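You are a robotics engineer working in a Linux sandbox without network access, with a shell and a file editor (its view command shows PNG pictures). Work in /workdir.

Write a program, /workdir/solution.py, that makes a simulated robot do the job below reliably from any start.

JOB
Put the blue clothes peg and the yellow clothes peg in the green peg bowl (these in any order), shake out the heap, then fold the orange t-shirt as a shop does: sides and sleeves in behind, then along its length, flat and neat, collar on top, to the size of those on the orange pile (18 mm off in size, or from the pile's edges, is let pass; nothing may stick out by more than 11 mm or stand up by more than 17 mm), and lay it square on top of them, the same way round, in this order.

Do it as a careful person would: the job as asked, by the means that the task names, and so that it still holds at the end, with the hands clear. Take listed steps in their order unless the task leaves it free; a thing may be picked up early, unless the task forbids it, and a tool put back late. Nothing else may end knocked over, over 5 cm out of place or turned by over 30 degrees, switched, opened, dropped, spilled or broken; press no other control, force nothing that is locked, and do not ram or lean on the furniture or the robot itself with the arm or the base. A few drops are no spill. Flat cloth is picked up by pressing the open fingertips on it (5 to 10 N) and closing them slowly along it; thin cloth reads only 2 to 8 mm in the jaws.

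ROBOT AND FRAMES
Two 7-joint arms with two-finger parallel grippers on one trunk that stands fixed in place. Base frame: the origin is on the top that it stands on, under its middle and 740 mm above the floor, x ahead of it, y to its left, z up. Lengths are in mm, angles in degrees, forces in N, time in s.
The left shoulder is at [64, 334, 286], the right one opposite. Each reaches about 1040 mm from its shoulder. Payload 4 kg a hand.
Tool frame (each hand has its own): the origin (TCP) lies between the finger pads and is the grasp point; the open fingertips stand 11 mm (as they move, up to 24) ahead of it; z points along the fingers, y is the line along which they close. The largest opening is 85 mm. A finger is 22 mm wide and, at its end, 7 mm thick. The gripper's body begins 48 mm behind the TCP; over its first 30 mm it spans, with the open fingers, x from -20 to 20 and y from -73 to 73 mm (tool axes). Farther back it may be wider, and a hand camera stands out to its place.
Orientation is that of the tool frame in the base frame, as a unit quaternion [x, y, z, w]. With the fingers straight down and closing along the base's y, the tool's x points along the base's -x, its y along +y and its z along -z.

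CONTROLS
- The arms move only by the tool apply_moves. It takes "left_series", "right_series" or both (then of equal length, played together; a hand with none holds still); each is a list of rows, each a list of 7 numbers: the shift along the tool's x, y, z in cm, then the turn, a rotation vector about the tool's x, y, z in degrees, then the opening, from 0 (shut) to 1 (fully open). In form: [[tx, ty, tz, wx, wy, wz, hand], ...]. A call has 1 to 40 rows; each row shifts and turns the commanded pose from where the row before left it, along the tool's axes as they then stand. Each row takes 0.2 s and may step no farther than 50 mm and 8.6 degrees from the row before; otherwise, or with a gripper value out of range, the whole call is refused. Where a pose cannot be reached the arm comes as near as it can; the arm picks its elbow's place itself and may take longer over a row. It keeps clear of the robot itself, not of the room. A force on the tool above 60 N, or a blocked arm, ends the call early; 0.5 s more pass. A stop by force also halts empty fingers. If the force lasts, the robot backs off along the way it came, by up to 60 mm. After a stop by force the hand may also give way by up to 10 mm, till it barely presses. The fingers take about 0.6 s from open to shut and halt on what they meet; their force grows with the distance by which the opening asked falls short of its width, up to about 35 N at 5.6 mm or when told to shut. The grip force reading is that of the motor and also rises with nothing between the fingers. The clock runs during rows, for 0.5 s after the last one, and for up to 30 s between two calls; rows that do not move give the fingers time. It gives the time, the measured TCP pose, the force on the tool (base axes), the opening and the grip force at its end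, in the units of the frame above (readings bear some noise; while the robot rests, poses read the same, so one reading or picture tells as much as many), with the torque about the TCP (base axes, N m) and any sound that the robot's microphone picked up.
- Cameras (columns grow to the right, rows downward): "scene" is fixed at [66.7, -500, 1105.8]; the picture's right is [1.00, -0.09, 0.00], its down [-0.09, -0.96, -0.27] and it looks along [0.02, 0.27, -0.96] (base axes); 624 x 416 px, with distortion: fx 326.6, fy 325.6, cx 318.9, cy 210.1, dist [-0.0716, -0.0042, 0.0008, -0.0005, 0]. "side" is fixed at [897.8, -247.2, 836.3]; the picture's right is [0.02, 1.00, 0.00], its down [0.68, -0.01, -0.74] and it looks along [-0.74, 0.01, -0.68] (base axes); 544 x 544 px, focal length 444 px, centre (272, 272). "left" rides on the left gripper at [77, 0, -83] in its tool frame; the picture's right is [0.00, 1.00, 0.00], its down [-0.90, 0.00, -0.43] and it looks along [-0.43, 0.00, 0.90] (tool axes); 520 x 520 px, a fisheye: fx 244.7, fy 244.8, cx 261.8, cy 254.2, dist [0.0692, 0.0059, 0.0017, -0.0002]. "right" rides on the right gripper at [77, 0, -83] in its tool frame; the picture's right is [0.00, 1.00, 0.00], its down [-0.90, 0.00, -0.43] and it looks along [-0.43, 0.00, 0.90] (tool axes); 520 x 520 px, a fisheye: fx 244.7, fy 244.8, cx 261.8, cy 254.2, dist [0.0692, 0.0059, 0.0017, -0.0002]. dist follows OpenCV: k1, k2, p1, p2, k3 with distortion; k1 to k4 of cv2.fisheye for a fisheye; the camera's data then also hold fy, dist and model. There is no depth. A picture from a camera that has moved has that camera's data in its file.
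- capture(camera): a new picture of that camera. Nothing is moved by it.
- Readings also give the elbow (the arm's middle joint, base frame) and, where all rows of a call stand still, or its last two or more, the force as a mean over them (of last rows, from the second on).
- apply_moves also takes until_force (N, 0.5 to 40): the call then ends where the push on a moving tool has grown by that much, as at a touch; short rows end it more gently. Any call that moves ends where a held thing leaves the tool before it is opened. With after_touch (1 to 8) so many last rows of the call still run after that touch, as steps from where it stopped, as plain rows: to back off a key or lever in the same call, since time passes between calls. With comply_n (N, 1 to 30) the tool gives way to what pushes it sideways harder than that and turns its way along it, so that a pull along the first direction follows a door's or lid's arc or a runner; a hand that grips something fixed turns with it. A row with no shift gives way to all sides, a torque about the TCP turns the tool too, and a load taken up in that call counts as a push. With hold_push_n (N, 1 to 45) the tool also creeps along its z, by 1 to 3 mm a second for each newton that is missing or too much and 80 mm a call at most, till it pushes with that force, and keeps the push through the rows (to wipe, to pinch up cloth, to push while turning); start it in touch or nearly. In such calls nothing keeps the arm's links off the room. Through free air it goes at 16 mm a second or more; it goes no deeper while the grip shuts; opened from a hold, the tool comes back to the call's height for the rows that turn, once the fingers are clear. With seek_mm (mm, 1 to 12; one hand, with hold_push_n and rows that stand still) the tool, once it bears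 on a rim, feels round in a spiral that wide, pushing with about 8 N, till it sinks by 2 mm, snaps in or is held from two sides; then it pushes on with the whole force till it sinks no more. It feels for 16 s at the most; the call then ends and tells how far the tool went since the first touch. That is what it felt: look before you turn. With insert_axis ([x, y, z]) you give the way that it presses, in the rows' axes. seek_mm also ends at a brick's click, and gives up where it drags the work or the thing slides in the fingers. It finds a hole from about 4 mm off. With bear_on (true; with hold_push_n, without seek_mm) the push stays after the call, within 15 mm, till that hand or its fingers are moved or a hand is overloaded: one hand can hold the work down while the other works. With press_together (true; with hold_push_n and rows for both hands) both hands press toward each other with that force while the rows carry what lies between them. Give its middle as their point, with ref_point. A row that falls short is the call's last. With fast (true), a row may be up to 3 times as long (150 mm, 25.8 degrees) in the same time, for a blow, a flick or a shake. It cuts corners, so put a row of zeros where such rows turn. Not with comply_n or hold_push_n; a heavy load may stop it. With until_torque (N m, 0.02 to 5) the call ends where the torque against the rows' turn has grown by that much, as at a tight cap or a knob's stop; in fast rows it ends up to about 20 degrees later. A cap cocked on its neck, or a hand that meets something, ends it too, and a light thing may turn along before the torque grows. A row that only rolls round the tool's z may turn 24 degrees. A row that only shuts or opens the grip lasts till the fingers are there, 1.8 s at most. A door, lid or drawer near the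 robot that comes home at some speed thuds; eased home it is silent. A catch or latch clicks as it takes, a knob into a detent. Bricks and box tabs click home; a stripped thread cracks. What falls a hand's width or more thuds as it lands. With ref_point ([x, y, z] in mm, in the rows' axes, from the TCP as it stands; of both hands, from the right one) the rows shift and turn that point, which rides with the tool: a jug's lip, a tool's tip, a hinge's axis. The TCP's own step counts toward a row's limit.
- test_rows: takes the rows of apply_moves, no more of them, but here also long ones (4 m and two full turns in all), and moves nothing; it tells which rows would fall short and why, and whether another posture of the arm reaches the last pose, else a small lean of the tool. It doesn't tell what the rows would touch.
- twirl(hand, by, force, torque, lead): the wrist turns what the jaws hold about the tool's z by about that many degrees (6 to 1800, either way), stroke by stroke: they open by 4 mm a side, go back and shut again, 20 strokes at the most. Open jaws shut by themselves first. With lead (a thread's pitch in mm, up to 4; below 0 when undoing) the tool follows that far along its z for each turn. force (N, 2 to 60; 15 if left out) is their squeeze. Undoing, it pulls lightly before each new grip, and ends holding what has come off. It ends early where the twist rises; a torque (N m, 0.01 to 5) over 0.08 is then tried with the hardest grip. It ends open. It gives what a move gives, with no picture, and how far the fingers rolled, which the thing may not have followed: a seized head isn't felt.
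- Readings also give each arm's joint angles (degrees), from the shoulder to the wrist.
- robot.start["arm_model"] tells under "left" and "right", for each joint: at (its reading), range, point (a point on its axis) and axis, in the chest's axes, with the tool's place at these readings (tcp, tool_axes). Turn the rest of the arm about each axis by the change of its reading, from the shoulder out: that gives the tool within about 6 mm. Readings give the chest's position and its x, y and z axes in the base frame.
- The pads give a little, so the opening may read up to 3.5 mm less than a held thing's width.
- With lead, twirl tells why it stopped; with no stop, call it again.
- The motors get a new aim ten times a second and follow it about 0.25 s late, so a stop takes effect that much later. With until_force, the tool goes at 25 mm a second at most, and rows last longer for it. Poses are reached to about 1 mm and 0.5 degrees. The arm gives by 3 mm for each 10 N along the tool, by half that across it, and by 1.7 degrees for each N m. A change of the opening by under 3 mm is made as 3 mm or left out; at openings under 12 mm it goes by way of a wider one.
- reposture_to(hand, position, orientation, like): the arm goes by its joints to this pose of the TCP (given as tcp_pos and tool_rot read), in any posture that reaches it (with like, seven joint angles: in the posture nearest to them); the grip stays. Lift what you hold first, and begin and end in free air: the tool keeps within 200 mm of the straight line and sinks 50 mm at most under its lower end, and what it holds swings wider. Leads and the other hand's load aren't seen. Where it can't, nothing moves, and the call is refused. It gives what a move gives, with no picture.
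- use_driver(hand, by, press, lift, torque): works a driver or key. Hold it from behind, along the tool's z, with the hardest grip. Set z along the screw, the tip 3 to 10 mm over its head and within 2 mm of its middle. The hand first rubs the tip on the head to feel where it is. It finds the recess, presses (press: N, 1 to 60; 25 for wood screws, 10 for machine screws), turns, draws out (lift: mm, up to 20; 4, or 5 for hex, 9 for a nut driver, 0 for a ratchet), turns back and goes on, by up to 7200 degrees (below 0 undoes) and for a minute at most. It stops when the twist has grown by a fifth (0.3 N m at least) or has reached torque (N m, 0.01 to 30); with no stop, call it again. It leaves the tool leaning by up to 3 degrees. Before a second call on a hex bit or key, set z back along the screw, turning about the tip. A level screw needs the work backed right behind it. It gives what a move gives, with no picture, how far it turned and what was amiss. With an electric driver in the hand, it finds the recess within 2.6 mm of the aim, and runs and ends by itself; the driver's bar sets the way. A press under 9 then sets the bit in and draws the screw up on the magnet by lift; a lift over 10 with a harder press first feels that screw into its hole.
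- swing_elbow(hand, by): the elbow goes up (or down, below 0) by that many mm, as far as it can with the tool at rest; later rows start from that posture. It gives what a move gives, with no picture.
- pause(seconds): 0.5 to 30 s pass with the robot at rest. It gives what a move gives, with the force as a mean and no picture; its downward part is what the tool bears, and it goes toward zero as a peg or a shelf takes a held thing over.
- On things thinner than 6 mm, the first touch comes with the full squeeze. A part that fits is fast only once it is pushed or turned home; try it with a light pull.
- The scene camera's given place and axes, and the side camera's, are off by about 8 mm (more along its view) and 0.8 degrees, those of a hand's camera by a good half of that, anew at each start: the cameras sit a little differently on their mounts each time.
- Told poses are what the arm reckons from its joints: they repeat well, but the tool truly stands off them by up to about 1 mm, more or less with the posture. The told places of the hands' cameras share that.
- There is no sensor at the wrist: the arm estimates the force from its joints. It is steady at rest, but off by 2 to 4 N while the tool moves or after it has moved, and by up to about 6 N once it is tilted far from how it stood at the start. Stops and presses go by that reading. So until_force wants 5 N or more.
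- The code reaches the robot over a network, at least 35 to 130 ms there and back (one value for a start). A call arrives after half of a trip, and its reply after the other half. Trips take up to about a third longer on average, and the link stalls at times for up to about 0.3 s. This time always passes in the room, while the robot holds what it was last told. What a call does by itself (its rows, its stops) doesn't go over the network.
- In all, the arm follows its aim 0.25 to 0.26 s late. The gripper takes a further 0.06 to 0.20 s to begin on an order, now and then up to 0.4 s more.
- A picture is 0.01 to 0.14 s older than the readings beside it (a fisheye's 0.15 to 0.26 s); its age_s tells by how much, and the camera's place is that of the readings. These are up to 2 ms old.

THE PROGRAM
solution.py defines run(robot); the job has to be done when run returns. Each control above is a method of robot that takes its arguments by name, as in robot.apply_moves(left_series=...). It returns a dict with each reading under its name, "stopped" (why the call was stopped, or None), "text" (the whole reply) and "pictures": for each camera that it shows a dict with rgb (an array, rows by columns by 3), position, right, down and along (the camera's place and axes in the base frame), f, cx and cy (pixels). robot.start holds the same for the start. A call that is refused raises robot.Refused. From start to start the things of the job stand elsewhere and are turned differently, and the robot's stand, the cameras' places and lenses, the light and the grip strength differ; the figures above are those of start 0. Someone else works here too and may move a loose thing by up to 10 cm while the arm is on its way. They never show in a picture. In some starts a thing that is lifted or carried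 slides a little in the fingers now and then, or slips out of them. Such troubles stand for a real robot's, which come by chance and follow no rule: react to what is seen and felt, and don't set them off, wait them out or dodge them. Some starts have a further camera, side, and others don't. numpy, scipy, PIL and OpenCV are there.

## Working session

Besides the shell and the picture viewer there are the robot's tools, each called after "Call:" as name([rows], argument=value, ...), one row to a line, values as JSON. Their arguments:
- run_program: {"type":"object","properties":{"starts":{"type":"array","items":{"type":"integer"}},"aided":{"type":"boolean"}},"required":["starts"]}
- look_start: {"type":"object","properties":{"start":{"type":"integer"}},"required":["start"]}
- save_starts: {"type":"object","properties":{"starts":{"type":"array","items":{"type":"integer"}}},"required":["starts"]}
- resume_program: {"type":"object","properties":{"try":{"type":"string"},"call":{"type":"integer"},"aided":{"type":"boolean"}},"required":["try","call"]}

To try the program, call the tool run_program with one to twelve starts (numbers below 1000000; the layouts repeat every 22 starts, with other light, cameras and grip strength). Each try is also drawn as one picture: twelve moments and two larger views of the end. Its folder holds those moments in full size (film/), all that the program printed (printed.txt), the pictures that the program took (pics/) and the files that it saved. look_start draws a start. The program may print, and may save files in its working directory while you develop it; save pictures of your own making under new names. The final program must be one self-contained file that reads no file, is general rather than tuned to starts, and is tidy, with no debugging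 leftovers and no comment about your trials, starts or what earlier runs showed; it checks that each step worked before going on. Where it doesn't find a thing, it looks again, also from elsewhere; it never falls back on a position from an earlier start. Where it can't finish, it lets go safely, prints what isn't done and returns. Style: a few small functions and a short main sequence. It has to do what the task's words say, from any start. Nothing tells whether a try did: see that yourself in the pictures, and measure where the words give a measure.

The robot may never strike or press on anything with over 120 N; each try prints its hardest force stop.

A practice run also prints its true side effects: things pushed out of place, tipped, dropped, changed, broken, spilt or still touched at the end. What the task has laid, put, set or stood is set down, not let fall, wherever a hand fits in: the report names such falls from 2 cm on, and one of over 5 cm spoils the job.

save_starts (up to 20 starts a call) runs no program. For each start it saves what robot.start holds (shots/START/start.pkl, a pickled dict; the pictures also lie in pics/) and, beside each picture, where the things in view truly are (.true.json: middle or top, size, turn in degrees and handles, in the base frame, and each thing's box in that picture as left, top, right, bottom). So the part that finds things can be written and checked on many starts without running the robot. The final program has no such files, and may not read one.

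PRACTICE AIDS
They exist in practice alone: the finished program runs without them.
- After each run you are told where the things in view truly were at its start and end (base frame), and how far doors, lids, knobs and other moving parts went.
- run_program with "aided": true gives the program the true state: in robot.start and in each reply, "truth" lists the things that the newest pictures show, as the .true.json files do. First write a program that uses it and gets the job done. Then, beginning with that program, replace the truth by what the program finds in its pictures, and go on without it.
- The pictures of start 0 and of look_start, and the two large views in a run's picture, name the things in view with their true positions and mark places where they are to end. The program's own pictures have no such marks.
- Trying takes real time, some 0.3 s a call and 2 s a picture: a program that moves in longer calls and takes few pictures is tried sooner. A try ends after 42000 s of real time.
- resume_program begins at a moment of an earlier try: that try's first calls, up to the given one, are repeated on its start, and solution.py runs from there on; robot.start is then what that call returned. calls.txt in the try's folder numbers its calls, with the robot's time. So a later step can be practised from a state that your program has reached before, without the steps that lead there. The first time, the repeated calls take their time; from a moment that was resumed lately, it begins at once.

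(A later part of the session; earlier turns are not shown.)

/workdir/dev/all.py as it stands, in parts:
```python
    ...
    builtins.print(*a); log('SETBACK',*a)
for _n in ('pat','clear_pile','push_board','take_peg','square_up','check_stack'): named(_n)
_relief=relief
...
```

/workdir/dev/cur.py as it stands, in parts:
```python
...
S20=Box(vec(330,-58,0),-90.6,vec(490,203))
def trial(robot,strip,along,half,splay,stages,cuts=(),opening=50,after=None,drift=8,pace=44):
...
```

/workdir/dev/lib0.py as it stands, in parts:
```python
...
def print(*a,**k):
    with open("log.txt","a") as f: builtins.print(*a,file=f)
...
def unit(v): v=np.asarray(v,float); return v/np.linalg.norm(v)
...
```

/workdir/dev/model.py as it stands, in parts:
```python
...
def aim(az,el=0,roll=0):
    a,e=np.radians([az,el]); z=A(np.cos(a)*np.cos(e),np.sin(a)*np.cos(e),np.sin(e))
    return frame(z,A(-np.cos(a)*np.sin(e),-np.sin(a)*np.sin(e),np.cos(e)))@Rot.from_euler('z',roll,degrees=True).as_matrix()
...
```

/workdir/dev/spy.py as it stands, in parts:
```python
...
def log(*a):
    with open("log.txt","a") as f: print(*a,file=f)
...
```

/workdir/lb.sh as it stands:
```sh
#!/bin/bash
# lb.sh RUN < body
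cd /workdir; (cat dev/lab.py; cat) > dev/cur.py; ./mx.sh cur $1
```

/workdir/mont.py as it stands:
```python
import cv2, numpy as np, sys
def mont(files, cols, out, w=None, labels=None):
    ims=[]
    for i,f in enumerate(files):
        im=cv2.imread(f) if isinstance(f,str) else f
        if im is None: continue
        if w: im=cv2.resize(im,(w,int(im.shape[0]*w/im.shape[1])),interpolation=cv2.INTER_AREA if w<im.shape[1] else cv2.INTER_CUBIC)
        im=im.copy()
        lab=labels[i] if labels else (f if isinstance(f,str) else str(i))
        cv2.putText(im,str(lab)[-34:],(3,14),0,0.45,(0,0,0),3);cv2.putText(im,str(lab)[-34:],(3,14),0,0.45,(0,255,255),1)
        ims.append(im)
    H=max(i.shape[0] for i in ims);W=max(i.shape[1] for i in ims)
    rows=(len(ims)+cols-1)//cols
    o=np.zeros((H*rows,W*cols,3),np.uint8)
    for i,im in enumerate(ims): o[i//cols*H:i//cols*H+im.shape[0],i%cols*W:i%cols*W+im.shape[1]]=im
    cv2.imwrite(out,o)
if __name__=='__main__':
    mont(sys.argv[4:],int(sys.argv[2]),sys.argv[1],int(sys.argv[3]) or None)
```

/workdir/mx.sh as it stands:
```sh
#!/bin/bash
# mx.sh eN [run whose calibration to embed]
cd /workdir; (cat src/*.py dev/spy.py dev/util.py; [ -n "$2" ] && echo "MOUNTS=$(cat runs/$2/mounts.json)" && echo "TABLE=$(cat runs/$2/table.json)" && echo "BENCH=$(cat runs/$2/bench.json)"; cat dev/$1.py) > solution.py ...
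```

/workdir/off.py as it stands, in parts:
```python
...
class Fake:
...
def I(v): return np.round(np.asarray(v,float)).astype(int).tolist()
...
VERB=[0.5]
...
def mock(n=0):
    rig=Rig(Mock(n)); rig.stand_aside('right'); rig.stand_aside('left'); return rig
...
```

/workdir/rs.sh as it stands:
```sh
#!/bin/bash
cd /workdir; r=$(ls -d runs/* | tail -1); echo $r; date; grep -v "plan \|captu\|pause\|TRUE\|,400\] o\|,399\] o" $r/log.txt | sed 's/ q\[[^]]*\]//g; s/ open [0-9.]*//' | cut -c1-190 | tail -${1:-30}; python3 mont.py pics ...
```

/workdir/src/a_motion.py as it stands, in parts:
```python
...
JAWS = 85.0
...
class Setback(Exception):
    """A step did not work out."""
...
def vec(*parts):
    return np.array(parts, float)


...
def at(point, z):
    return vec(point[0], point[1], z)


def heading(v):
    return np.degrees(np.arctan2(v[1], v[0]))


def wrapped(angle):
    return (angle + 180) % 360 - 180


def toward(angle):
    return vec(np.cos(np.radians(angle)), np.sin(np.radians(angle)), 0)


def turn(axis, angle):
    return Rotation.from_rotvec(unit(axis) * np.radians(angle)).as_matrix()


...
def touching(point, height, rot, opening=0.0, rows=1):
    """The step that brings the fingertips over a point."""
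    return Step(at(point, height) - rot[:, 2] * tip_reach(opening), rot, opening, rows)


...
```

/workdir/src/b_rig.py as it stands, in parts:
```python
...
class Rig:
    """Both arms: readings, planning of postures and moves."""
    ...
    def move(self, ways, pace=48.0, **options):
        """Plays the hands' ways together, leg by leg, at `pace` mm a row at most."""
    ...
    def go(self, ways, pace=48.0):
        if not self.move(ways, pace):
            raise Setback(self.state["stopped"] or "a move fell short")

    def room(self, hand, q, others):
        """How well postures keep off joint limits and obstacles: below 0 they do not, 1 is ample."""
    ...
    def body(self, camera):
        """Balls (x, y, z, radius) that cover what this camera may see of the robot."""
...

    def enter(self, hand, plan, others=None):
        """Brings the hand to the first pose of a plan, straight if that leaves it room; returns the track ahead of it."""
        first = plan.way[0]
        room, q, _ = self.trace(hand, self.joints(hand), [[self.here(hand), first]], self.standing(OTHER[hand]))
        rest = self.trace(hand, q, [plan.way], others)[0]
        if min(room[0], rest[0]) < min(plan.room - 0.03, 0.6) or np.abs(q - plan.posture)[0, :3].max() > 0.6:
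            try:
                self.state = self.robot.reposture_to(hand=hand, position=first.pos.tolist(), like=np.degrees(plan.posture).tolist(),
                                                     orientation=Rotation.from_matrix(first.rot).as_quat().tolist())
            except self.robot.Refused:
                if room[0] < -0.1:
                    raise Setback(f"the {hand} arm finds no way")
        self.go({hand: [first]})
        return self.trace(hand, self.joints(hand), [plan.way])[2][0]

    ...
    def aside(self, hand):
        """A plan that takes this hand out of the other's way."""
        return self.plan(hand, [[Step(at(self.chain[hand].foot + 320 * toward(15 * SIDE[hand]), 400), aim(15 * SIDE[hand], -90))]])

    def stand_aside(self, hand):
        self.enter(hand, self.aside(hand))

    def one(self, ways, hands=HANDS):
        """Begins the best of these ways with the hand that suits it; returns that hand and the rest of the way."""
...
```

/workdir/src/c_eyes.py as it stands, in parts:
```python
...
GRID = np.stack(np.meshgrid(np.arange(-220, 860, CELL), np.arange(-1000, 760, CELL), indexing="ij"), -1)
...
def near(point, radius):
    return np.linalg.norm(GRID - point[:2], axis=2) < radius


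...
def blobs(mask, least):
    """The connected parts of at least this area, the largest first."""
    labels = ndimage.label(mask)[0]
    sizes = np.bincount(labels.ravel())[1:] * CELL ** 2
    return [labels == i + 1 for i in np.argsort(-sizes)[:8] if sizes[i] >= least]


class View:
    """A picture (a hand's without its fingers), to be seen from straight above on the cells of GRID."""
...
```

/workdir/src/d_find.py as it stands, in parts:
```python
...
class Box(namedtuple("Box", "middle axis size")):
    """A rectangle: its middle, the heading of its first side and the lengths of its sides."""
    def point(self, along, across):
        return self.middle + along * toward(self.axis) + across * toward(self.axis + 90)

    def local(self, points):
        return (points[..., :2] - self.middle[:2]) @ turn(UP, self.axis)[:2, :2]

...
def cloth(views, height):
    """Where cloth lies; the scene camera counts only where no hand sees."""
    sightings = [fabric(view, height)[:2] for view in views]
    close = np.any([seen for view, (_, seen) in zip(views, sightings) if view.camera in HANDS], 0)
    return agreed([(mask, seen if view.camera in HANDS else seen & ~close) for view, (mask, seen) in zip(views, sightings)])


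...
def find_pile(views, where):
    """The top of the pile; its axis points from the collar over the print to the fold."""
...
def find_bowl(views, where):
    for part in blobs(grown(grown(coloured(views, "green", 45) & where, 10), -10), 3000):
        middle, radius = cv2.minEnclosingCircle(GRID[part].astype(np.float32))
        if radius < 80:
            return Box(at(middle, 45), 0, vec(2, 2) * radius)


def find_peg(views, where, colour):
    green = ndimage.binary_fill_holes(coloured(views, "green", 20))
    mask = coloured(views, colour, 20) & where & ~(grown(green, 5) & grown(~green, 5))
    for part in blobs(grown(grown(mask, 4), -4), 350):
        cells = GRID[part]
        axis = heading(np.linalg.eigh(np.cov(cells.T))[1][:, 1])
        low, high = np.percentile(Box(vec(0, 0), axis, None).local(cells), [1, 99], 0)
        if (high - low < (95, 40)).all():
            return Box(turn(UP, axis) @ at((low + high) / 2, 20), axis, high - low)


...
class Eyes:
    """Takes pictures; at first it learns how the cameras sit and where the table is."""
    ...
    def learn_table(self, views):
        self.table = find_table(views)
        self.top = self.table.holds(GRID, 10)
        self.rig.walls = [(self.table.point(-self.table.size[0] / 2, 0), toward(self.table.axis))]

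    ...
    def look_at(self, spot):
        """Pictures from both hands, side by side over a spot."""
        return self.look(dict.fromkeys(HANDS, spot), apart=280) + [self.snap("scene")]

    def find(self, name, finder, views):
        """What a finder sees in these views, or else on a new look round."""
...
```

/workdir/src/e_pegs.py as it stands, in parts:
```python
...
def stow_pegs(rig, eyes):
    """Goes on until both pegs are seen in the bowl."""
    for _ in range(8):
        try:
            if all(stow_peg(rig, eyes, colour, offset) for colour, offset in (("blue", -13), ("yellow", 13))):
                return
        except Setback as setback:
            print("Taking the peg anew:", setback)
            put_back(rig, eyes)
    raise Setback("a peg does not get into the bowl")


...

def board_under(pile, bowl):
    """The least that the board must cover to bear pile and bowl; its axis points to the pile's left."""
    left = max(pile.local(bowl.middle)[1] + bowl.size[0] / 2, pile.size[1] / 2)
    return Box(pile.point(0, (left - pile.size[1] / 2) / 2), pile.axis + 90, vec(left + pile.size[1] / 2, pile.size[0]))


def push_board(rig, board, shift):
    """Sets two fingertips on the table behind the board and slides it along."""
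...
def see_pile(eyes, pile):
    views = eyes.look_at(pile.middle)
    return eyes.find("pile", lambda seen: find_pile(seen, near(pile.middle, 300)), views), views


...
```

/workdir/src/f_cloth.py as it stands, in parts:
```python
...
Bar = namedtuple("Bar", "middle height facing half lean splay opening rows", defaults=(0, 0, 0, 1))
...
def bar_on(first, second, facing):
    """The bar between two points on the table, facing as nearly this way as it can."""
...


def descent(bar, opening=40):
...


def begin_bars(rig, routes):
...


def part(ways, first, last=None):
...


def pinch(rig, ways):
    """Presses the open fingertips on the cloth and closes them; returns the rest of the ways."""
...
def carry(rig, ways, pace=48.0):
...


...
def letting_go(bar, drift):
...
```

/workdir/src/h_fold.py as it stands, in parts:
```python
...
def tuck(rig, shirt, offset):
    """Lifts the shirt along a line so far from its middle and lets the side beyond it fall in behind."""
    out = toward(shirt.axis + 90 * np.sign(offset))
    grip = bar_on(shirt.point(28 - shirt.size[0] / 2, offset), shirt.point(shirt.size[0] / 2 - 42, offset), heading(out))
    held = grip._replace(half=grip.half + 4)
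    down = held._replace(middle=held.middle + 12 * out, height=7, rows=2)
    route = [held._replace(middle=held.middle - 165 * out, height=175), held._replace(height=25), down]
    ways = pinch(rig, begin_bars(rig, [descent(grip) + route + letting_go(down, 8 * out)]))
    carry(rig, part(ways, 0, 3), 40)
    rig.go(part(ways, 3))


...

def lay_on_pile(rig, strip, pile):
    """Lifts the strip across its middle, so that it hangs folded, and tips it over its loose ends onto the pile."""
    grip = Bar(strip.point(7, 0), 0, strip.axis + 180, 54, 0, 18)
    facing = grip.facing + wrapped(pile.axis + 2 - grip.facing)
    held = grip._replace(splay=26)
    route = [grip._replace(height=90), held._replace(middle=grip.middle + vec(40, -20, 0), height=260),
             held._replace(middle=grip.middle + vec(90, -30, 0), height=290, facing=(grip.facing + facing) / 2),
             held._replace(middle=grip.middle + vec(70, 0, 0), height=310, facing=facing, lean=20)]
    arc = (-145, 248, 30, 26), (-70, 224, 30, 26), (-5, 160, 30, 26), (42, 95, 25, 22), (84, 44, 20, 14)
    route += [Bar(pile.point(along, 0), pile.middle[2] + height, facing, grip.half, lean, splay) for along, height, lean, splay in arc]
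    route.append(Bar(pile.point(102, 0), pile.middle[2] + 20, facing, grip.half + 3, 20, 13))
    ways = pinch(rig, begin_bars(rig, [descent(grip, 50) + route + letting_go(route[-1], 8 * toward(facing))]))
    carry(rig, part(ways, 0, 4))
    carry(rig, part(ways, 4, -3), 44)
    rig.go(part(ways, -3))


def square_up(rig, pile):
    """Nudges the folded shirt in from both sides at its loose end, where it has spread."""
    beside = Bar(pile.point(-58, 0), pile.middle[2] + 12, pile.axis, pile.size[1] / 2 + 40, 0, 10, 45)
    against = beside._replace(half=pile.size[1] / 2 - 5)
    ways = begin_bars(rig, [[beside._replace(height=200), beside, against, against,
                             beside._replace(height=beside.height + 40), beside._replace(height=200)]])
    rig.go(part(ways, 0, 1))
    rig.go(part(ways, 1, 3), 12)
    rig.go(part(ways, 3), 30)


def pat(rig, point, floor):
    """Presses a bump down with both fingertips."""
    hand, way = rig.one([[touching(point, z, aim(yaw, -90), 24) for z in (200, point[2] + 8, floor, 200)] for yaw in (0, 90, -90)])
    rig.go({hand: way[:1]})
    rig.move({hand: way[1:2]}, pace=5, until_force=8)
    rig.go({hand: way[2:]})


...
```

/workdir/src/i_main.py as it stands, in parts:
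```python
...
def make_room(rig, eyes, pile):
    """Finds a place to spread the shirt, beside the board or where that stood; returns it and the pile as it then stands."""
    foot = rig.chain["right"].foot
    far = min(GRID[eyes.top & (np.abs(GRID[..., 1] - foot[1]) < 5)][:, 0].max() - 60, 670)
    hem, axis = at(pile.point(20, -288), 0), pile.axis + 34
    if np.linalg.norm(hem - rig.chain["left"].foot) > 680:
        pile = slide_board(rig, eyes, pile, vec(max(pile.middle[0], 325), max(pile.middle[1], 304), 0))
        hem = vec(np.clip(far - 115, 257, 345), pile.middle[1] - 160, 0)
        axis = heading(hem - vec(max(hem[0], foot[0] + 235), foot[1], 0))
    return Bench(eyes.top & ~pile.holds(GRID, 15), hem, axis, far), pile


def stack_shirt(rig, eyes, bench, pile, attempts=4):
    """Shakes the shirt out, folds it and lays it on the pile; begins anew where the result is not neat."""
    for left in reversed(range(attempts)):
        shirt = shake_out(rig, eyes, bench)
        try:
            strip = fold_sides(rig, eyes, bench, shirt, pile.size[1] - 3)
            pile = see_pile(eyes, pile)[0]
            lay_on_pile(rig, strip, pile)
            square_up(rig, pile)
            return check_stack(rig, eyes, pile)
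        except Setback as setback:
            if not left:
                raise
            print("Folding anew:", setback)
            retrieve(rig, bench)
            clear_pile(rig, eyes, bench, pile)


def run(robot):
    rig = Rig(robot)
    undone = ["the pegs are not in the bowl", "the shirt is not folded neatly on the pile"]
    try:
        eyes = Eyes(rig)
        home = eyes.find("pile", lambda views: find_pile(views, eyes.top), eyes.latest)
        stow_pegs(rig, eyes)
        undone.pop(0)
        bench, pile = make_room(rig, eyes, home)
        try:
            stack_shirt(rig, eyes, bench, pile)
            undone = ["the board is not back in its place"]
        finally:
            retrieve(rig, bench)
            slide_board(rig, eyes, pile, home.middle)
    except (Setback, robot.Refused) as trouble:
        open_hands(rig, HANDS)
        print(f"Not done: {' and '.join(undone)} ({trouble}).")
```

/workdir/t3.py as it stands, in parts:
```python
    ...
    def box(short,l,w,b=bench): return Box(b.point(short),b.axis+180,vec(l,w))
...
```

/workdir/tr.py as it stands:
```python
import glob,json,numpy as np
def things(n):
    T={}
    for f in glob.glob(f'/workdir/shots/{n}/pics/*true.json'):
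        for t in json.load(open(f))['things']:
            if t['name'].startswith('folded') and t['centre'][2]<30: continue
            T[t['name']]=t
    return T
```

View /workdir/pics/t.png

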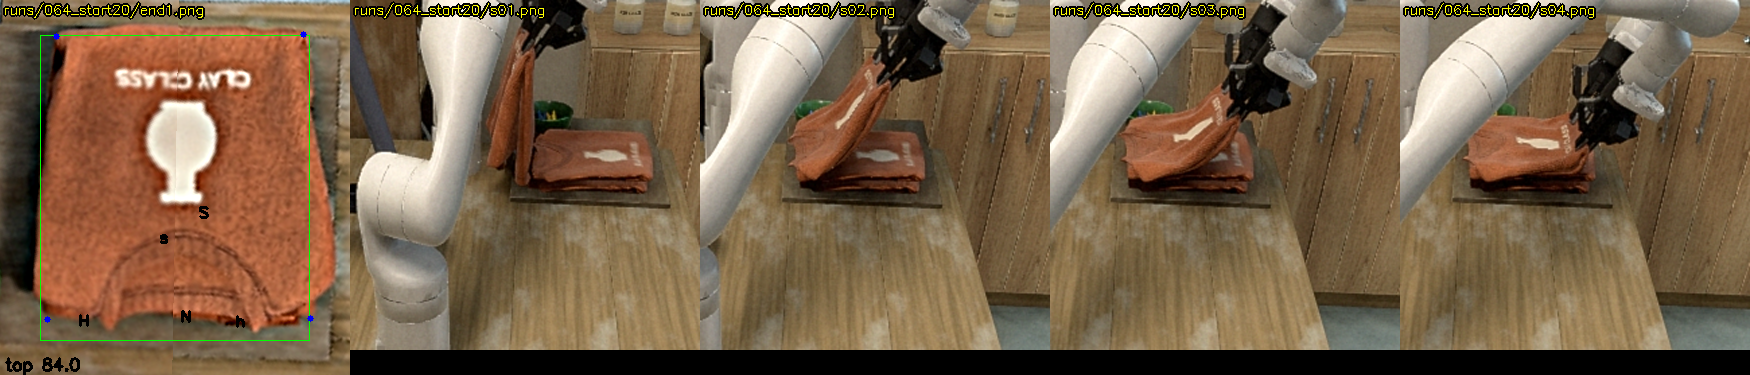

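```bash
cd /workdir && ./lb.sh 061_start20 <<'EOF'
@guarded
def run(robot): trial(robot,S20,3,54,12,[(-150,250,30,30,55),(-140,200,30,30,55),(-65,190,30,30,55),(10,150,30,30,55),(55,95,30,28,55),(74,36,25,22,56),(104,22,25,12,57)],cuts=(4,))
EOF
```

```text
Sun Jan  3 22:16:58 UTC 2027
```

Call:
resume_program(try="061_start20", call=211, aided=true)

```text
start 20: the program ran to its end; ended at 426 s after 19 calls; force stops 0; side effects: pile board was pushed out of place; picture: runs/065_start20/film.png
truly, at the start (base frame, mm): blue clothes peg middle [361.0, -34.0, 20.0], turned 77.0 degrees; green peg bowl middle [241.0, -32.0, 32.0], turned 89.0 degrees; yellow clothes peg middle [421.0, -35.0, 20.0], turned 101.0 degrees; orange t-shirt middle [77.0, -725.0, 35.0], its own corners (two of the hem, then the upper outer ends) [[157.0, -722.0, 2.0], [82.0, -749.0, 2.0], [50.0, -628.0, 1.0], [144.0, -791.0, 3.0]], the middle of its top edge [-21.0, -684.0, 2.0], 18% lying open; folded orange t-shirt middle [323.0, -226.0, 43.0], turned 90.0 degrees; folded orange t-shirt middle [317.0, -232.0, 22.0], turned 88.0 degrees; shirt board middle [319.0, -159.0, 6.0], turned 89.0 degrees
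truly, at the end (base frame, mm): blue clothes peg middle [228.0, 505.0, 28.0], turned 90.0 degrees; green peg bowl middle [240.0, 505.0, 32.0], turned 91.0 degrees; yellow clothes peg middle [251.0, 506.0, 27.0], turned 94.0 degrees; orange t-shirt middle [338.0, 306.0, 67.0], its own corners (two of the hem, then the upper outer ends) [[218.0, 272.0, 66.0], [220.0, 351.0, 68.0], [313.0, 284.0, 79.0], [280.0, 305.0, 62.0]], the middle of its top edge [221.0, 301.0, 63.0], 27% lying open; folded orange t-shirt middle [326.0, 312.0, 43.0], turned 91.0 degrees; shirt board middle [321.0, 380.0, 6.0], turned 89.0 degrees; folded orange t-shirt middle [320.0, 306.0, 22.0], turned 88.0 degrees
```

```bash
cd /workdir && rm pics/t.png; ./rs.sh 11 2
```

```text
runs/065_start20
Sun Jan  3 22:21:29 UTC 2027
      T [[401,-82,82],[414,-24,85],[387,-74,183],[421,-61,150]] neck [385,-66,97] top 329.0 C[[465,-11],[367,28],[328,-142],[408,-159]]
11 [409|140] swing   L[405,6,325] o6.0 F[-3,-2,-2]
      T [[406,-84,82],[413,-27,85],[389,-75,183],[424,-64,150]] neck [387,-68,97] top 329.0 C[[465,-13],[363,24],[333,-145],[407,-159]]
12 [414|211] apply   L[442,371,91] o6.4 F[-3,-2,2] R[441,244,90] o6.0 F[-3,1,0]
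      T [[218,273,66],[220,351,68],[313,284,78],[280,305,62]] neck [221,301,63] top 88.0 C[[439,211],[436,411],[229,406],[238,195]]
13 [417|230] apply   L[453,372,268] o50.0 F[-2,-3,-1] R[451,245,267] o49.6 F[1,1,-1]
      T [[218,272,66],[220,351,68],[313,284,79],[280,305,62]] neck [221,301,63] top 87.0 C[[447,209],[445,405],[229,407],[238,194]]
14 [421|232] apply   R[292,104,401] o49.6 F[2,2,-1]
15 [425|235] apply   L[280,431,401] o50.0 F[1,-3,-1]
RELIEF [67, 72, 78, 85, 88] [38, -54]
METRIC  fold [[119, -105], [121, 91]] w 196 loose [[-90, -116], [-95, 97]] w 213 hem [[-109, -38], [-105, 41]] neck [-105, -9] top 87.0
```

View /workdir/pics/t.png

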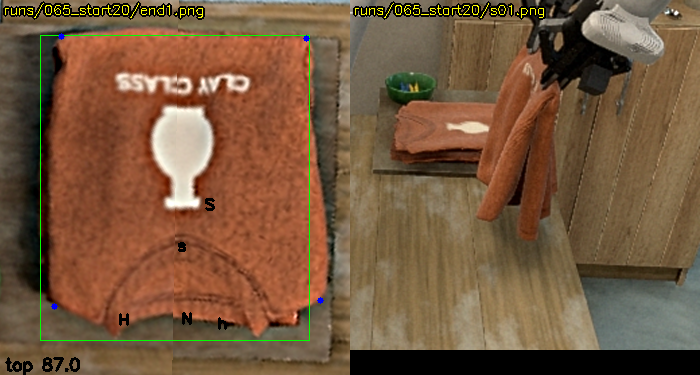

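```bash
cd /workdir && cp -r src /tmp/src_061 && python3 - <<'EOF'
import re
def sub(f,a,b):
    s=open(f).read(); assert s.count(a)==1,(f,a,s.count(a)); open(f,'w').write(s.replace(a,b))
f='src/e_pegs.py'; s=open(f).read()
i=s.index('def board_under')
s=s[:i]+'''def push_board(rig, pile, goal, bowl):
    """Sets two fingertips down behind the end of the board under pile and bowl, and slides the pile to the goal."""
    along, across = pile.local(goal.middle)
    rims = -pile.size[1] / 2 - 33, max(pile.local(bowl.middle)[1] + bowl.size[0] / 2, pile.size[1] / 2) + 16
    rim = rims[int(across < 0)]
    slant = np.clip(along / across, -0.3, 0.3)
    contact = 0.6 * slant * (rim - np.mean(rims))
    start, end = pile.point(contact, rim - 45 * np.sign(across)), goal.point(contact + slant * across - along, rim)
    back = unit(at(start - end, 0))
    places = [(start, 160, pile), (start, 25, pile), (start, 6, pile), (end, 6, goal), (end + 12 * back, 10, goal), (end + 25 * back, 160, goal)]
    hand, way = rig.one([[touching(place, z, turn(vec(0, 1, 0), lean) @ aim(box.axis + quarter, -90), JAWS) for place, z, box in places]
                         for lean in (0, 3) for quarter in (90, -90)])
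    rig.go({hand: way[:1]})
    if not rig.move({hand: way[1:2]}, until_force=8):
        raise Setback("there is no room beside the board")
    rig.go({hand: way[2:3]}, pace=20)
    rig.go({hand: way[3:]})


def slide_board(rig, eyes, pile, goal):
    """Slides the board until the pile stands at the goal; returns the pile as it is seen there."""
    for _ in range(5):
        views = eyes.look_at(pile.middle)
        top = eyes.find("pile", lambda seen: blobs(cloth(seen, 50) & near(pile.middle, 400), 25000) or None, views)[0]
        pile = pile._replace(middle=at(GRID[top].mean(0), pile.middle[2]))
        length = abs(pile.local(goal.middle)[1])
        if length < 18:
            return pile
        share = 0.6 if length > 280 else 1
        stage = Box(*[now + share * (then - now) for now, then in zip(pile, goal)])
        push_board(rig, pile, stage, eyes.find("bowl", lambda seen: find_bowl(seen, near(pile.middle, 400)), views))
        pile = stage
    raise Setback("the board does not slide to its place")
'''
open(f,'w').write(s)
sub(f,'for _ in range(8):','for _ in range(12):')
sub('src/d_find.py','if (high - low < (95, 40)).all():','length, width = high - low\n        if 1.7 * width < length < 95:')
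sub('src/b_rig.py','''    def enter(self, hand, plan, others=None):''','''    def enter(self, hand, plan, others=None, detour=True):''')
sub('src/b_rig.py','''                if room[0] < -0.1:
''','''                if room[0] < -0.1 and detour:
                    self.stand_aside(hand)
                    return self.enter(hand, plan, others, detour=False)
                if room[0] < -0.1:
''')
sub('src/b_rig.py','self.enter(hand, self.aside(hand))','self.enter(hand, self.aside(hand), detour=False)')
f='src/h_fold.py'
sub(f,'''    """Lifts the shirt along a line so far from its middle and lets the side beyond it fall in behind."""
    out = toward(shirt.axis + 90 * np.sign(offset))
    grip = bar_on(shirt.point(28 - shirt.size[0] / 2, offset), shirt.point(shirt.size[0] / 2 - 42, offset), heading(out))''',
'''    """Lifts the shirt along a line so far from its middle and lets the side beyond it fall in behind.

    The line runs in a little toward the shoulder, which spreads again when the shirt hangs folded.
    """
    side = np.sign(offset)
    out = toward(shirt.axis + 90 * side)
    grip = bar_on(shirt.point(28 - shirt.size[0] / 2, offset + 4 * side), shirt.point(shirt.size[0] / 2 - 42, offset - 11 * side), heading(out))''')
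s=open(f).read(); i=s.index('def lay_on_pile'); j=s.index('def pat(')
s=s[:i]+'''def lay_on_pile(rig, strip, pile):
    """Lifts the strip across its middle, so that it hangs folded, tips it over the pile's edge and draws it on."""
    grip = Bar(strip.point(3, 0), 0, strip.axis + 180, 54, 0, 12)
    facing = grip.facing + wrapped(pile.axis - grip.facing)
    held = grip._replace(half=55, splay=22)
    route = [grip._replace(height=90), held._replace(middle=grip.middle + vec(40, -20, 0), height=260),
             held._replace(middle=grip.middle + vec(90, -30, 0), height=290, facing=(grip.facing + facing) / 2),
             held._replace(middle=grip.middle + vec(70, 0, 0), height=310, facing=facing, lean=20)]
    arc = (-150, 250), (-140, 200), (-65, 190), (10, 150), (55, 95), (74, 36)
    route += [held._replace(middle=pile.point(along, 4), height=pile.middle[2] + height, facing=facing, lean=30) for along, height in arc]
    route.append(Bar(pile.point(103, 4), pile.middle[2] + 22, facing, grip.half + 3, 25, grip.splay))
    ways = pinch(rig, begin_bars(rig, [descent(grip, 50) + route + letting_go(route[-1], 8 * toward(facing))]))
    carry(rig, part(ways, 0, 4))
    carry(rig, part(ways, 4, -3), 44)
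    rig.go(part(ways, -3))


'''+s[j:]
open(f,'w').write(s)
f='src/i_main.py'
sub(f,'pile = slide_board(rig, eyes, pile, vec(max(pile.middle[0], 325), max(pile.middle[1], 304), 0))','pile = slide_board(rig, eyes, pile, Box(np.maximum(pile.middle, (340, 312, 0)), 0, pile.size))')
sub(f,'''            pile = see_pile(eyes, pile)[0]
''','''            pile = eyes.find("pile", lambda views: find_pile(views, near(pile.middle, 300)), eyes.look_at(pile.middle))
''')
sub(f,'            square_up(rig, pile)\n','')
sub(f,'slide_board(rig, eyes, pile, home.middle)','slide_board(rig, eyes, pile, home)')
sub('dev/all.py',"'square_up',","")
EOF
cat t3.py; cat off.py | head -60
```

```text
from off import *
from tr import things
import sys
VERB[0]=.25
def attempt_(name,f,*a):
    try: f(*a); print(name,'ok',end='; ')
    except Setback as e: print(name,'SETBACK',e)
M=lambda r,k: np.load(f'runs/040_start{r}/m{k:02d}.npz')['mask']
def slide_board(rig,eyes,pile,goal): return pile._replace(middle=at(goal,48)+vec(0,6,0))
import off; off.HA,off.HC,off.HD=map(float,os.environ.get('H','50 -280 34').split()); off.slide_board=slide_board
for n in map(int,sys.argv[1:]):
    r=Rig(Fake(n)); Z={c:np.zeros(6) for c in ('left','right','scene')}
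    rig=mock(n); e=Eyes.__new__(Eyes); e.rig=rig; e.learn_table([View(r.state['pictures'][c],c,Z,r.body(c)) for c in Z]); e.snap=lambda c:None
    if n==14: e.top&=GRID[...,0]<415
    t=things(n)['folded orange t-shirt']
    bench,pile=make_room(rig,e,Box(at(t['centre'],48),t['yaw']-91,vec(230,206)))
    print('\n==',n,'table',I(e.table.middle),round(e.table.axis),I(e.table.size),'bench',I(bench.hem),round(bench.axis),bench.far,'pile',I(pile.middle),pile.axis)
    def box(short,l,w,b=bench): return Box(b.point(short),b.axis+180,vec(l,w))
    lane=bench
    attempt_('round',e.look_round); attempt_('see',e.look,{"left": bench.point(150), "right": bench.point(520)})
    flat=box(220,472,346)
    for name,f,m in (('corner',by_a_corner,near(vec(*things(n)['orange t-shirt']['centre']),95)),('end',by_the_end,box(240,450,90,lane).holds(GRID)),('D',by_both_ends,box(280,530,90,lane).holds(GRID)),('S',by_the_sleeves,np.roll(M(1,4),max(0,int(bench.far-490))//2,0)),('H',by_the_hem,np.roll(M(1,5),int(bench.far-470)//2,0)),('H2',by_the_hem,flat.holds(GRID)&~near(bench.point(460),120))):
        attempt_(name,f,rig,bench,m)
    attempt_('flip',by_the_hem,rig,bench,m,True)
    attempt_('t1',tuck,rig,flat,94); attempt_('t2',tuck,rig,flat,-88); attempt_('look',e.look_at,pile.middle)
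    attempt_('lay',lay_on_pile,rig,flat,pile)
    attempt_('sq',square_up,rig,pile)
    for a,c in((-90,90),(-90,-90),(90,0)): attempt_('pat',pat,rig,pile.point(a,c)+40*UP,56)
    attempt_('off',trail,rig,bench,pile.point(-85,-70),pile.axis)
import pickle,glob,time
for f in sorted(glob.glob('/workdir/src/*.py')): exec(open(f).read())
class Fake:
    Refused=KeyError
    def __init__(s,n=0): s.start=pickle.load(open(f'/workdir/shots/{n}/start.pkl','rb'))
def I(v): return np.round(np.asarray(v,float)).astype(int).tolist()
import cam, json, os
from mont import mont
def views(run,mounts=None,sel=slice(None),side=False):
    d=f'/workdir/runs/{run}'; n=int(run.split('start')[1])
    if mounts is None:
        mounts={c:np.zeros(6) for c in ('left','right','scene','side')}
        if os.path.exists(d+'/mounts.json'): mounts.update({k:np.array(v) for k,v in json.load(open(d+'/mounts.json')).items()})
    rig=Rig(Fake(n%22)); caps=[json.loads(l) for l in open(d+'/caps.jsonl')]
    F=sorted(glob.glob(d+'/pics/*.png')); k=len(F)-len(caps); out=[]
    for i,f in list(enumerate(F))[sel]:
        c=f[:-4].split('_')[-1]
        if c=='side' and not side: continue
        if i>=k: rig.state=caps[i-k]
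        v=View(cam.load(f),c,mounts,rig.body(c)); v.file=f; v.state=rig.state; out.append(v)
    return out
def px(p): return (int(round(GRID.shape[1]-1-(p[1]-GRID[0,0,1])/CELL)),int(round(GRID.shape[0]-1-(p[0]-GRID[0,0,0])/CELL)))
def poly(im,P,col=(0,255,0),closed=True): cv2.polylines(im,[np.array([px(p) for p in P])],closed,col,1,cv2.LINE_AA)
def edge(im,m,col=(255,255,0)): im[show(m&~ndimage.binary_erosion(m))]=col
def show(im):  # x up, y left
    return np.ascontiguousarray(im[::-1,::-1])
def rgbtop(v,z=0):
    c,s=v.top(z); return show((np.clip(np.exp(c)-4,0,255)*s[...,None]).astype(np.uint8)[...,::-1])
def grey(a,lo,hi): return show(cv2.cvtColor(np.clip((np.nan_to_num(a,nan=lo)-lo)/(hi-lo)*255,0,255).astype(np.uint8),cv2.COLOR_GRAY2BGR))
class Mock(Fake):
    """kinematics only"""
    def __init__(s,n=0):
        Fake.__init__(s,n); s.s={k:v for k,v in s.start.items() if k!='pictures'}; s.s['stopped']=None; s.rig=Rig(s); s.t=0
    def put(s,h,q):
        p,R,_,_=s.rig.chain[h].place(q); s.s=dict(s.s); s.s[h+'_tcp_pos']=p[0].tolist(); s.s[h+'_tool_rot']=Rotation.from_matrix(R[0]).as_quat().tolist(); s.s[h+'_joint angles']=np.degrees(q[0]).tolist()
    def apply_moves(s,**k):
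        for h in HANDS:
            if h+'_series' in k:
                s.rig.state=s.s; p,R,q=s.rig.pos(h),s.rig.rot(h),s.rig.joints(h)
                for r in k[h+'_series'][:2 if 'until_force' in k and len(k)>2 else None]:
                    p=p+R@vec(*r[:3])*10; R=R@Rotation.from_rotvec(np.radians(r[3:6])).as_matrix(); q,_=s.rig.chain[h].solve(q,p,R,5)
                s.put(h,q); s.s[h+'_opening']=max(r[6]*85,3); n=len(k[h+'_series'])
        s.t+=n*.2+.5; return s.s
    def reposture_to(s,hand,position,orientation,like): s.put(hand,np.radians([like])); s.t+=6; return s.s
    def swing_elbow(s,hand,by): print('(swing)',end=''); return s.s
    def pause(s,seconds): return s.s
def why(rig,hand,plan,others=None):
    ch=rig.chain[hand]
    if plan.posture is None: print('   no posture'); return
    q=plan.posture[None]; pos,rot=sampled(plan.way); out=[]
    for k in range(len(pos)):
        q,m=ch.solve(q,pos[k],rot[k],3); o=None if others is None else others[min(k,len(others)-1)]
        out.append((rig.room(hand,q,o)[0][0] if m[0]<6 else -m[0]/20,k/8,m[0],rig.room(hand,q,None)[0][0],I(np.degrees(q[0])),I(pos[k]),I(100*rot[k][:,2])))
    w=min(out); print('   %s room %.2f at leg %.2f miss %.0f alone %.2f q%s p%s z%s'%(hand,*w))
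_begin=Rig.begin
VERB=[0.5]
def begin_v(self,plans):
    for h,p in plans.items():
        if p.room<VERB[0]: why(self,h,p,plans[OTHER[h]].track if len(plans)>1 else self.standing(OTHER[h]))
    return _begin(self,plans)
```

```bash
cd /workdir && cat > t20.py <<'EOF'
from off import *
from tr import things
import sys, off
VERB[0]=.15
def attempt_(name,f,*a):
    try: f(*a); print(name,end='; ')
    except Setback as e: print(name,'SETBACK',e)
def slide_board(rig,eyes,pile,goal):
    while (length:=abs(pile.local(goal.middle)[1]))>18:
        share = 0.6 if length > 280 else 1
        stage = Box(*[now + share * (then - now) for now, then in zip(pile, goal)])
        eyes.look_at(pile.middle); attempt_('push',push_board,rig,pile,stage,Box(pile.point(-82,200),0,vec(113,113))); pile=stage
    return pile
off.slide_board=slide_board
for n in map(int,sys.argv[1:]):
    r=Rig(Fake(n)); Z={c:np.zeros(6) for c in ('left','right','scene')}
    rig=mock(n); e=Eyes.__new__(Eyes); e.rig=rig; e.learn_table([View(r.state['pictures'][c],c,Z,r.body(c)) for c in Z]); e.snap=lambda c:None
    if n==14: e.top&=GRID[...,0]<415
    t=things(n)['folded orange t-shirt']; home=Box(at(t['centre'],48),t['yaw']-91,vec(230,206))
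    print('\n==',n,I(home.middle),round(home.axis),end=' ')
    bench,pile=make_room(rig,e,home); print('far',bench.far,end=' ')
    flat=Box(bench.point(215),bench.axis+180,vec(488,203))
    e.look_at(pile.middle)
    attempt_('lay',lay_on_pile,rig,flat,pile)
    slide_board(rig,e,pile,home)
EOF
./py t20.py $(seq 0 21)
```

```text
== 0 [308, -146, 48] 3 push; push; far 602.0    left room -0.08 at leg 0.75 miss 0 alone 2.80 q[64, 31, -4, 106, 21, 40, -84] p[287, -66, 116] z[21, 0, -98]
   right room -0.08 at leg 0.75 miss 0 alone 3.85 q[33, 36, 0, 95, -7, 59, -28] p[403, -66, 116] z[-21, 0, -98]
lay; push; push; 
== 1 [296, -84, 48] 9 push; push; far 462.0    left room -0.08 at leg 0.75 miss 0 alone 2.79 q[64, 31, -4, 106, 21, 40, -84] p[287, -66, 116] z[21, 0, -98]
   right room -0.08 at leg 0.75 miss 0 alone 3.85 q[33, 36, 0, 95, -7, 59, -28] p[403, -66, 116] z[-21, 0, -98]
lay; push; push; 
== 2 [344, -175, 48] 5 push; push; far 570.0    left room -0.08 at leg 0.75 miss 0 alone 2.79 q[64, 31, -4, 106, 21, 40, -84] p[287, -66, 116] z[21, 0, -98]
   right room -0.08 at leg 0.75 miss 0 alone 3.85 q[33, 36, 0, 95, -7, 59, -28] p[403, -66, 116] z[-21, 0, -98]
lay; push; push; 
== 3 [346, -186, 48] -3 push; push; far 606.0    left room -0.08 at leg 0.75 miss 0 alone 2.79 q[64, 31, -4, 106, 21, 40, -84] p[287, -66, 116] z[21, 0, -98]
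   right room -0.08 at leg 0.75 miss 0 alone 3.85 q[33, 36, 0, 95, -7, 59, -28] p[403, -66, 116] z[-21, 0, -98]
lay; push; push; 
== 4 [340, -92, 48] 0 push; push; far 498.0    left room -0.08 at leg 0.75 miss 0 alone 2.79 q[64, 31, -4, 106, 21, 40, -84] p[287, -66, 116] z[21, 0, -98]
   right room -0.08 at leg 0.75 miss 0 alone 3.85 q[33, 36, 0, 95, -7, 59, -28] p[403, -66, 116] z[-21, 0, -98]
lay; push; push; 
== 5 [297, -242, 48] -2 push; push; far 670    left room -0.08 at leg 0.75 miss 0 alone 2.80 q[64, 31, -4, 106, 21, 40, -84] p[287, -66, 116] z[21, 0, -98]
   right room -0.08 at leg 0.75 miss 0 alone 3.85 q[33, 36, 0, 95, -7, 59, -28] p[403, -66, 116] z[-21, 0, -98]
lay; push; push; 
== 6 [363, -151, 48] -2 push; push; far 602.0    left room -0.08 at leg 0.75 miss 0 alone 2.79 q[64, 31, -4, 106, 21, 40, -84] p[287, -66, 116] z[21, 0, -98]
   right room -0.08 at leg 0.75 miss 0 alone 3.85 q[33, 36, 0, 95, -7, 59, -28] p[403, -66, 116] z[-21, 0, -98]
lay; push; push; 
== 7 [286, -82, 48] 1 push; push; far 600.0    left room -0.08 at leg 0.75 miss 0 alone 2.79 q[64, 31, -4, 106, 21, 40, -84] p[287, -66, 116] z[21, 0, -98]
   right room -0.08 at leg 0.75 miss 0 alone 3.85 q[33, 36, 0, 95, -7, 59, -28] p[403, -66, 116] z[-21, 0, -98]
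lay; push; push; 
== 8 [313, -136, 48] 6 push; push; far 450.0    left room -0.08 at leg 0.75 miss 0 alone 2.71 q[66, 30, -4, 107, 21, 40, -85] p[277, -66, 116] z[21, 0, -98]
   right room -0.08 at leg 0.75 miss 0 alone 3.85 q[33, 35, 0, 97, -7, 58, -29] p[393, -66, 116] z[-21, 0, -98]
lay; push; push; 
== 9 [351, -90, 48] 8 push; push; far 500.0    left room -0.08 at leg 0.75 miss 0 alone 2.79 q[65, 31, -4, 106, 21, 40, -84] p[287, -66, 116] z[21, 0, -98]
   right room -0.08 at leg 0.75 miss 0 alone 3.85 q[33, 36, 0, 95, -7, 59, -28] p[403, -66, 116] z[-21, 0, -98]
lay; push; push; 
== 10 [360, -195, 48] 2 push; push; far 604.0    left room -0.08 at leg 0.75 miss 0 alone 2.79 q[64, 31, -4, 106, 21, 40, -84] p[287, -66, 116] z[21, 0, -98]
   right room -0.08 at leg 0.75 miss 0 alone 3.85 q[33, 36, 0, 95, -7, 59, -28] p[403, -66, 116] z[-21, 0, -98]
lay; push; push; 
== 11 [292, -245, 48] 0 push; push; far 652.0    left room -0.08 at leg 0.75 miss 0 alone 2.80 q[65, 31, -4, 106, 21, 40, -84] p[287, -66, 116] z[21, 0, -98]
   right room -0.08 at leg 0.75 miss 0 alone 3.85 q[33, 36, 0, 95, -7, 59, -28] p[403, -66, 116] z[-21, 0, -98]
lay; push; push; 
== 12 [370, -92, 48] 11 push; push; far 502.0    left room -0.08 at leg 0.75 miss 0 alone 2.79 q[64, 31, -4, 106, 21, 40, -84] p[287, -66, 116] z[21, 0, -98]
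   right room -0.08 at leg 0.75 miss 0 alone 3.85 q[33, 36, 0, 95, -7, 59, -28] p[403, -66, 116] z[-21, 0, -98]
lay; push; push; 
== 13 [364, -116, 48] 7 push; push; far 600.0    left room -0.08 at leg 0.75 miss 0 alone 2.79 q[64, 31, -4, 106, 21, 40, -84] p[287, -66, 116] z[21, 0, -98]
   right room -0.08 at leg 0.75 miss 0 alone 3.85 q[33, 36, 0, 95, -7, 59, -28] p[403, -66, 116] z[-21, 0, -98]
lay; push; push; 
== 14 [237, -125, 48] 3 push; push; far 354.0    left room -0.08 at leg 0.88 miss 0 alone 1.66 q[73, 31, -6, 109, 24, 41, -101] p[216, -70, 103] z[21, 2, -98]
   right room -0.08 at leg 0.88 miss 0 alone 3.54 q[37, 33, -3, 106, -7, 52, -30] p[332, -61, 103] z[-21, -2, -98]
lay; push; push; 
== 15 [313, 98, 48] 46 far 670    left room -0.08 at leg 2.12 miss 0 alone 1.76 q[64, 69, 4, 41, 6, 63, -55] p[439, -292, 29] z[20, -4, -98]
   right room -0.08 at leg 2.12 miss 0 alone 1.67 q[0, 51, -1, 82, -2, 58, -9] p[554, -313, 29] z[-20, 4, -98]
lay; 
== 16 [293, -89, 48] 0 push; push; far 454.0    left room -0.08 at leg 0.75 miss 0 alone 2.79 q[65, 30, -4, 107, 21, 40, -84] p[281, -66, 116] z[21, 0, -98]
   right room -0.08 at leg 0.75 miss 0 alone 3.85 q[33, 36, 0, 96, -7, 59, -29] p[397, -66, 116] z[-21, 0, -98]
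lay; push; push; 
== 17 [378, -83, 48] 5 push; push; far 518.0    left room -0.08 at leg 0.75 miss 0 alone 2.80 q[64, 31, -4, 106, 21, 40, -84] p[287, -66, 116] z[21, 0, -98]
   right room -0.08 at leg 0.75 miss 0 alone 3.85 q[33, 36, 0, 95, -8, 59, -28] p[403, -66, 116] z[-21, 0, -98]
lay; push; push; 
== 18 [380, -145, 48] 2 push; push; far 600.0    left room -0.08 at leg 0.75 miss 0 alone 2.80 q[64, 31, -4, 106, 21, 40, -84] p[287, -66, 116] z[21, 0, -98]
   right room -0.08 at leg 0.75 miss 0 alone 3.85 q[33, 36, 0, 95, -8, 59, -28] p[403, -66, 116] z[-21, 0, -98]
lay; push; push; 
== 19 [336, -189, 48] 5 push; push; far 554.0    left room -0.08 at leg 0.75 miss 0 alone 2.79 q[64, 31, -4, 106, 21, 40, -84] p[287, -66, 116] z[21, 0, -98]
   right room -0.08 at leg 0.75 miss 0 alone 3.85 q[33, 36, 0, 95, -7, 59, -28] p[403, -66, 116] z[-21, 0, -98]
lay; push; push; 
== 20 [323, -226, 48] -1 push; push; far 612.0    left room -0.08 at leg 0.75 miss 0 alone 2.79 q[64, 31, -4, 106, 21, 40, -84] p[287, -66, 116] z[21, 0, -98]
   right room -0.08 at leg 0.75 miss 0 alone 3.85 q[33, 36, 0, 95, -7, 59, -28] p[403, -66, 116] z[-21, 0, -98]
lay; push; push; 
== 21 [338, -100, 48] -1 push; push; far 642.0    left room -0.08 at leg 0.75 miss 0 alone 2.79 q[64, 31, -4, 106, 21, 40, -84] p[287, -66, 116] z[21, 0, -98]
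   right room -0.08 at leg 0.75 miss 0 alone 3.85 q[33, 36, 0, 95, -7, 59, -28] p[403, -66, 116] z[-21, 0, -98]
lay; push; push; 
```

```bash
cd /workdir && sed -i 's/strip.axis + 180, 54, 0, 12)/strip.axis + 180, 54, 0, 16)/; s/grip.half + 3, 25, grip.splay))/grip.half + 3, 25, 13))/' src/h_fold.py && ./py t20.py 0 14 15 && cat > dev/twice.py <<'EOF'
_cs=check_stack
NCHECK=[0]
def check_stack(rig,eyes,pile):
    NCHECK[0]+=1
    _cs(rig,eyes,pile)
    if NCHECK[0]<2: raise Setback('forced')
EOF
cat dev/all.py dev/twice.py > dev/cur.py; ./mx.sh cur
cat > sm.sh <<'EOF'
#!/bin/bash
cd /workdir; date; for r in runs/$1_*; do echo -n "== $r: "; grep "STEP\|SETB\|RELIEF\|METRIC\|Trace\|REFUSED" $r/log.txt | sed 's/STEP //; s/METRIC  //; s/, /,/g; s/by_a_corner/C/; s/by_the_end/E/; s/by_both_ends/D/; s/by_the_sleeves/S/; s/by_the_hem/H/; s/push_board/pb/; s/take_peg/peg/; s/lay_on_pile/lay/; s/check_stack//' | cut -c1-200 | tr '\n' ' '; echo; done; rm -f pics/t.png; python3 mont.py pics/t.png ${2:-6} ${3:-280} runs/$1_*/end*.png
EOF
chmod +x sm.sh
```

```text
== 0 [308, -146, 48] 3 push; push; far 602.0 lay; push; push; 
== 14 [237, -125, 48] 3 push; push; far 354.0 lay; push; push; 
== 15 [313, 98, 48] 46 far 670 lay; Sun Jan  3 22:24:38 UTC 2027
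```

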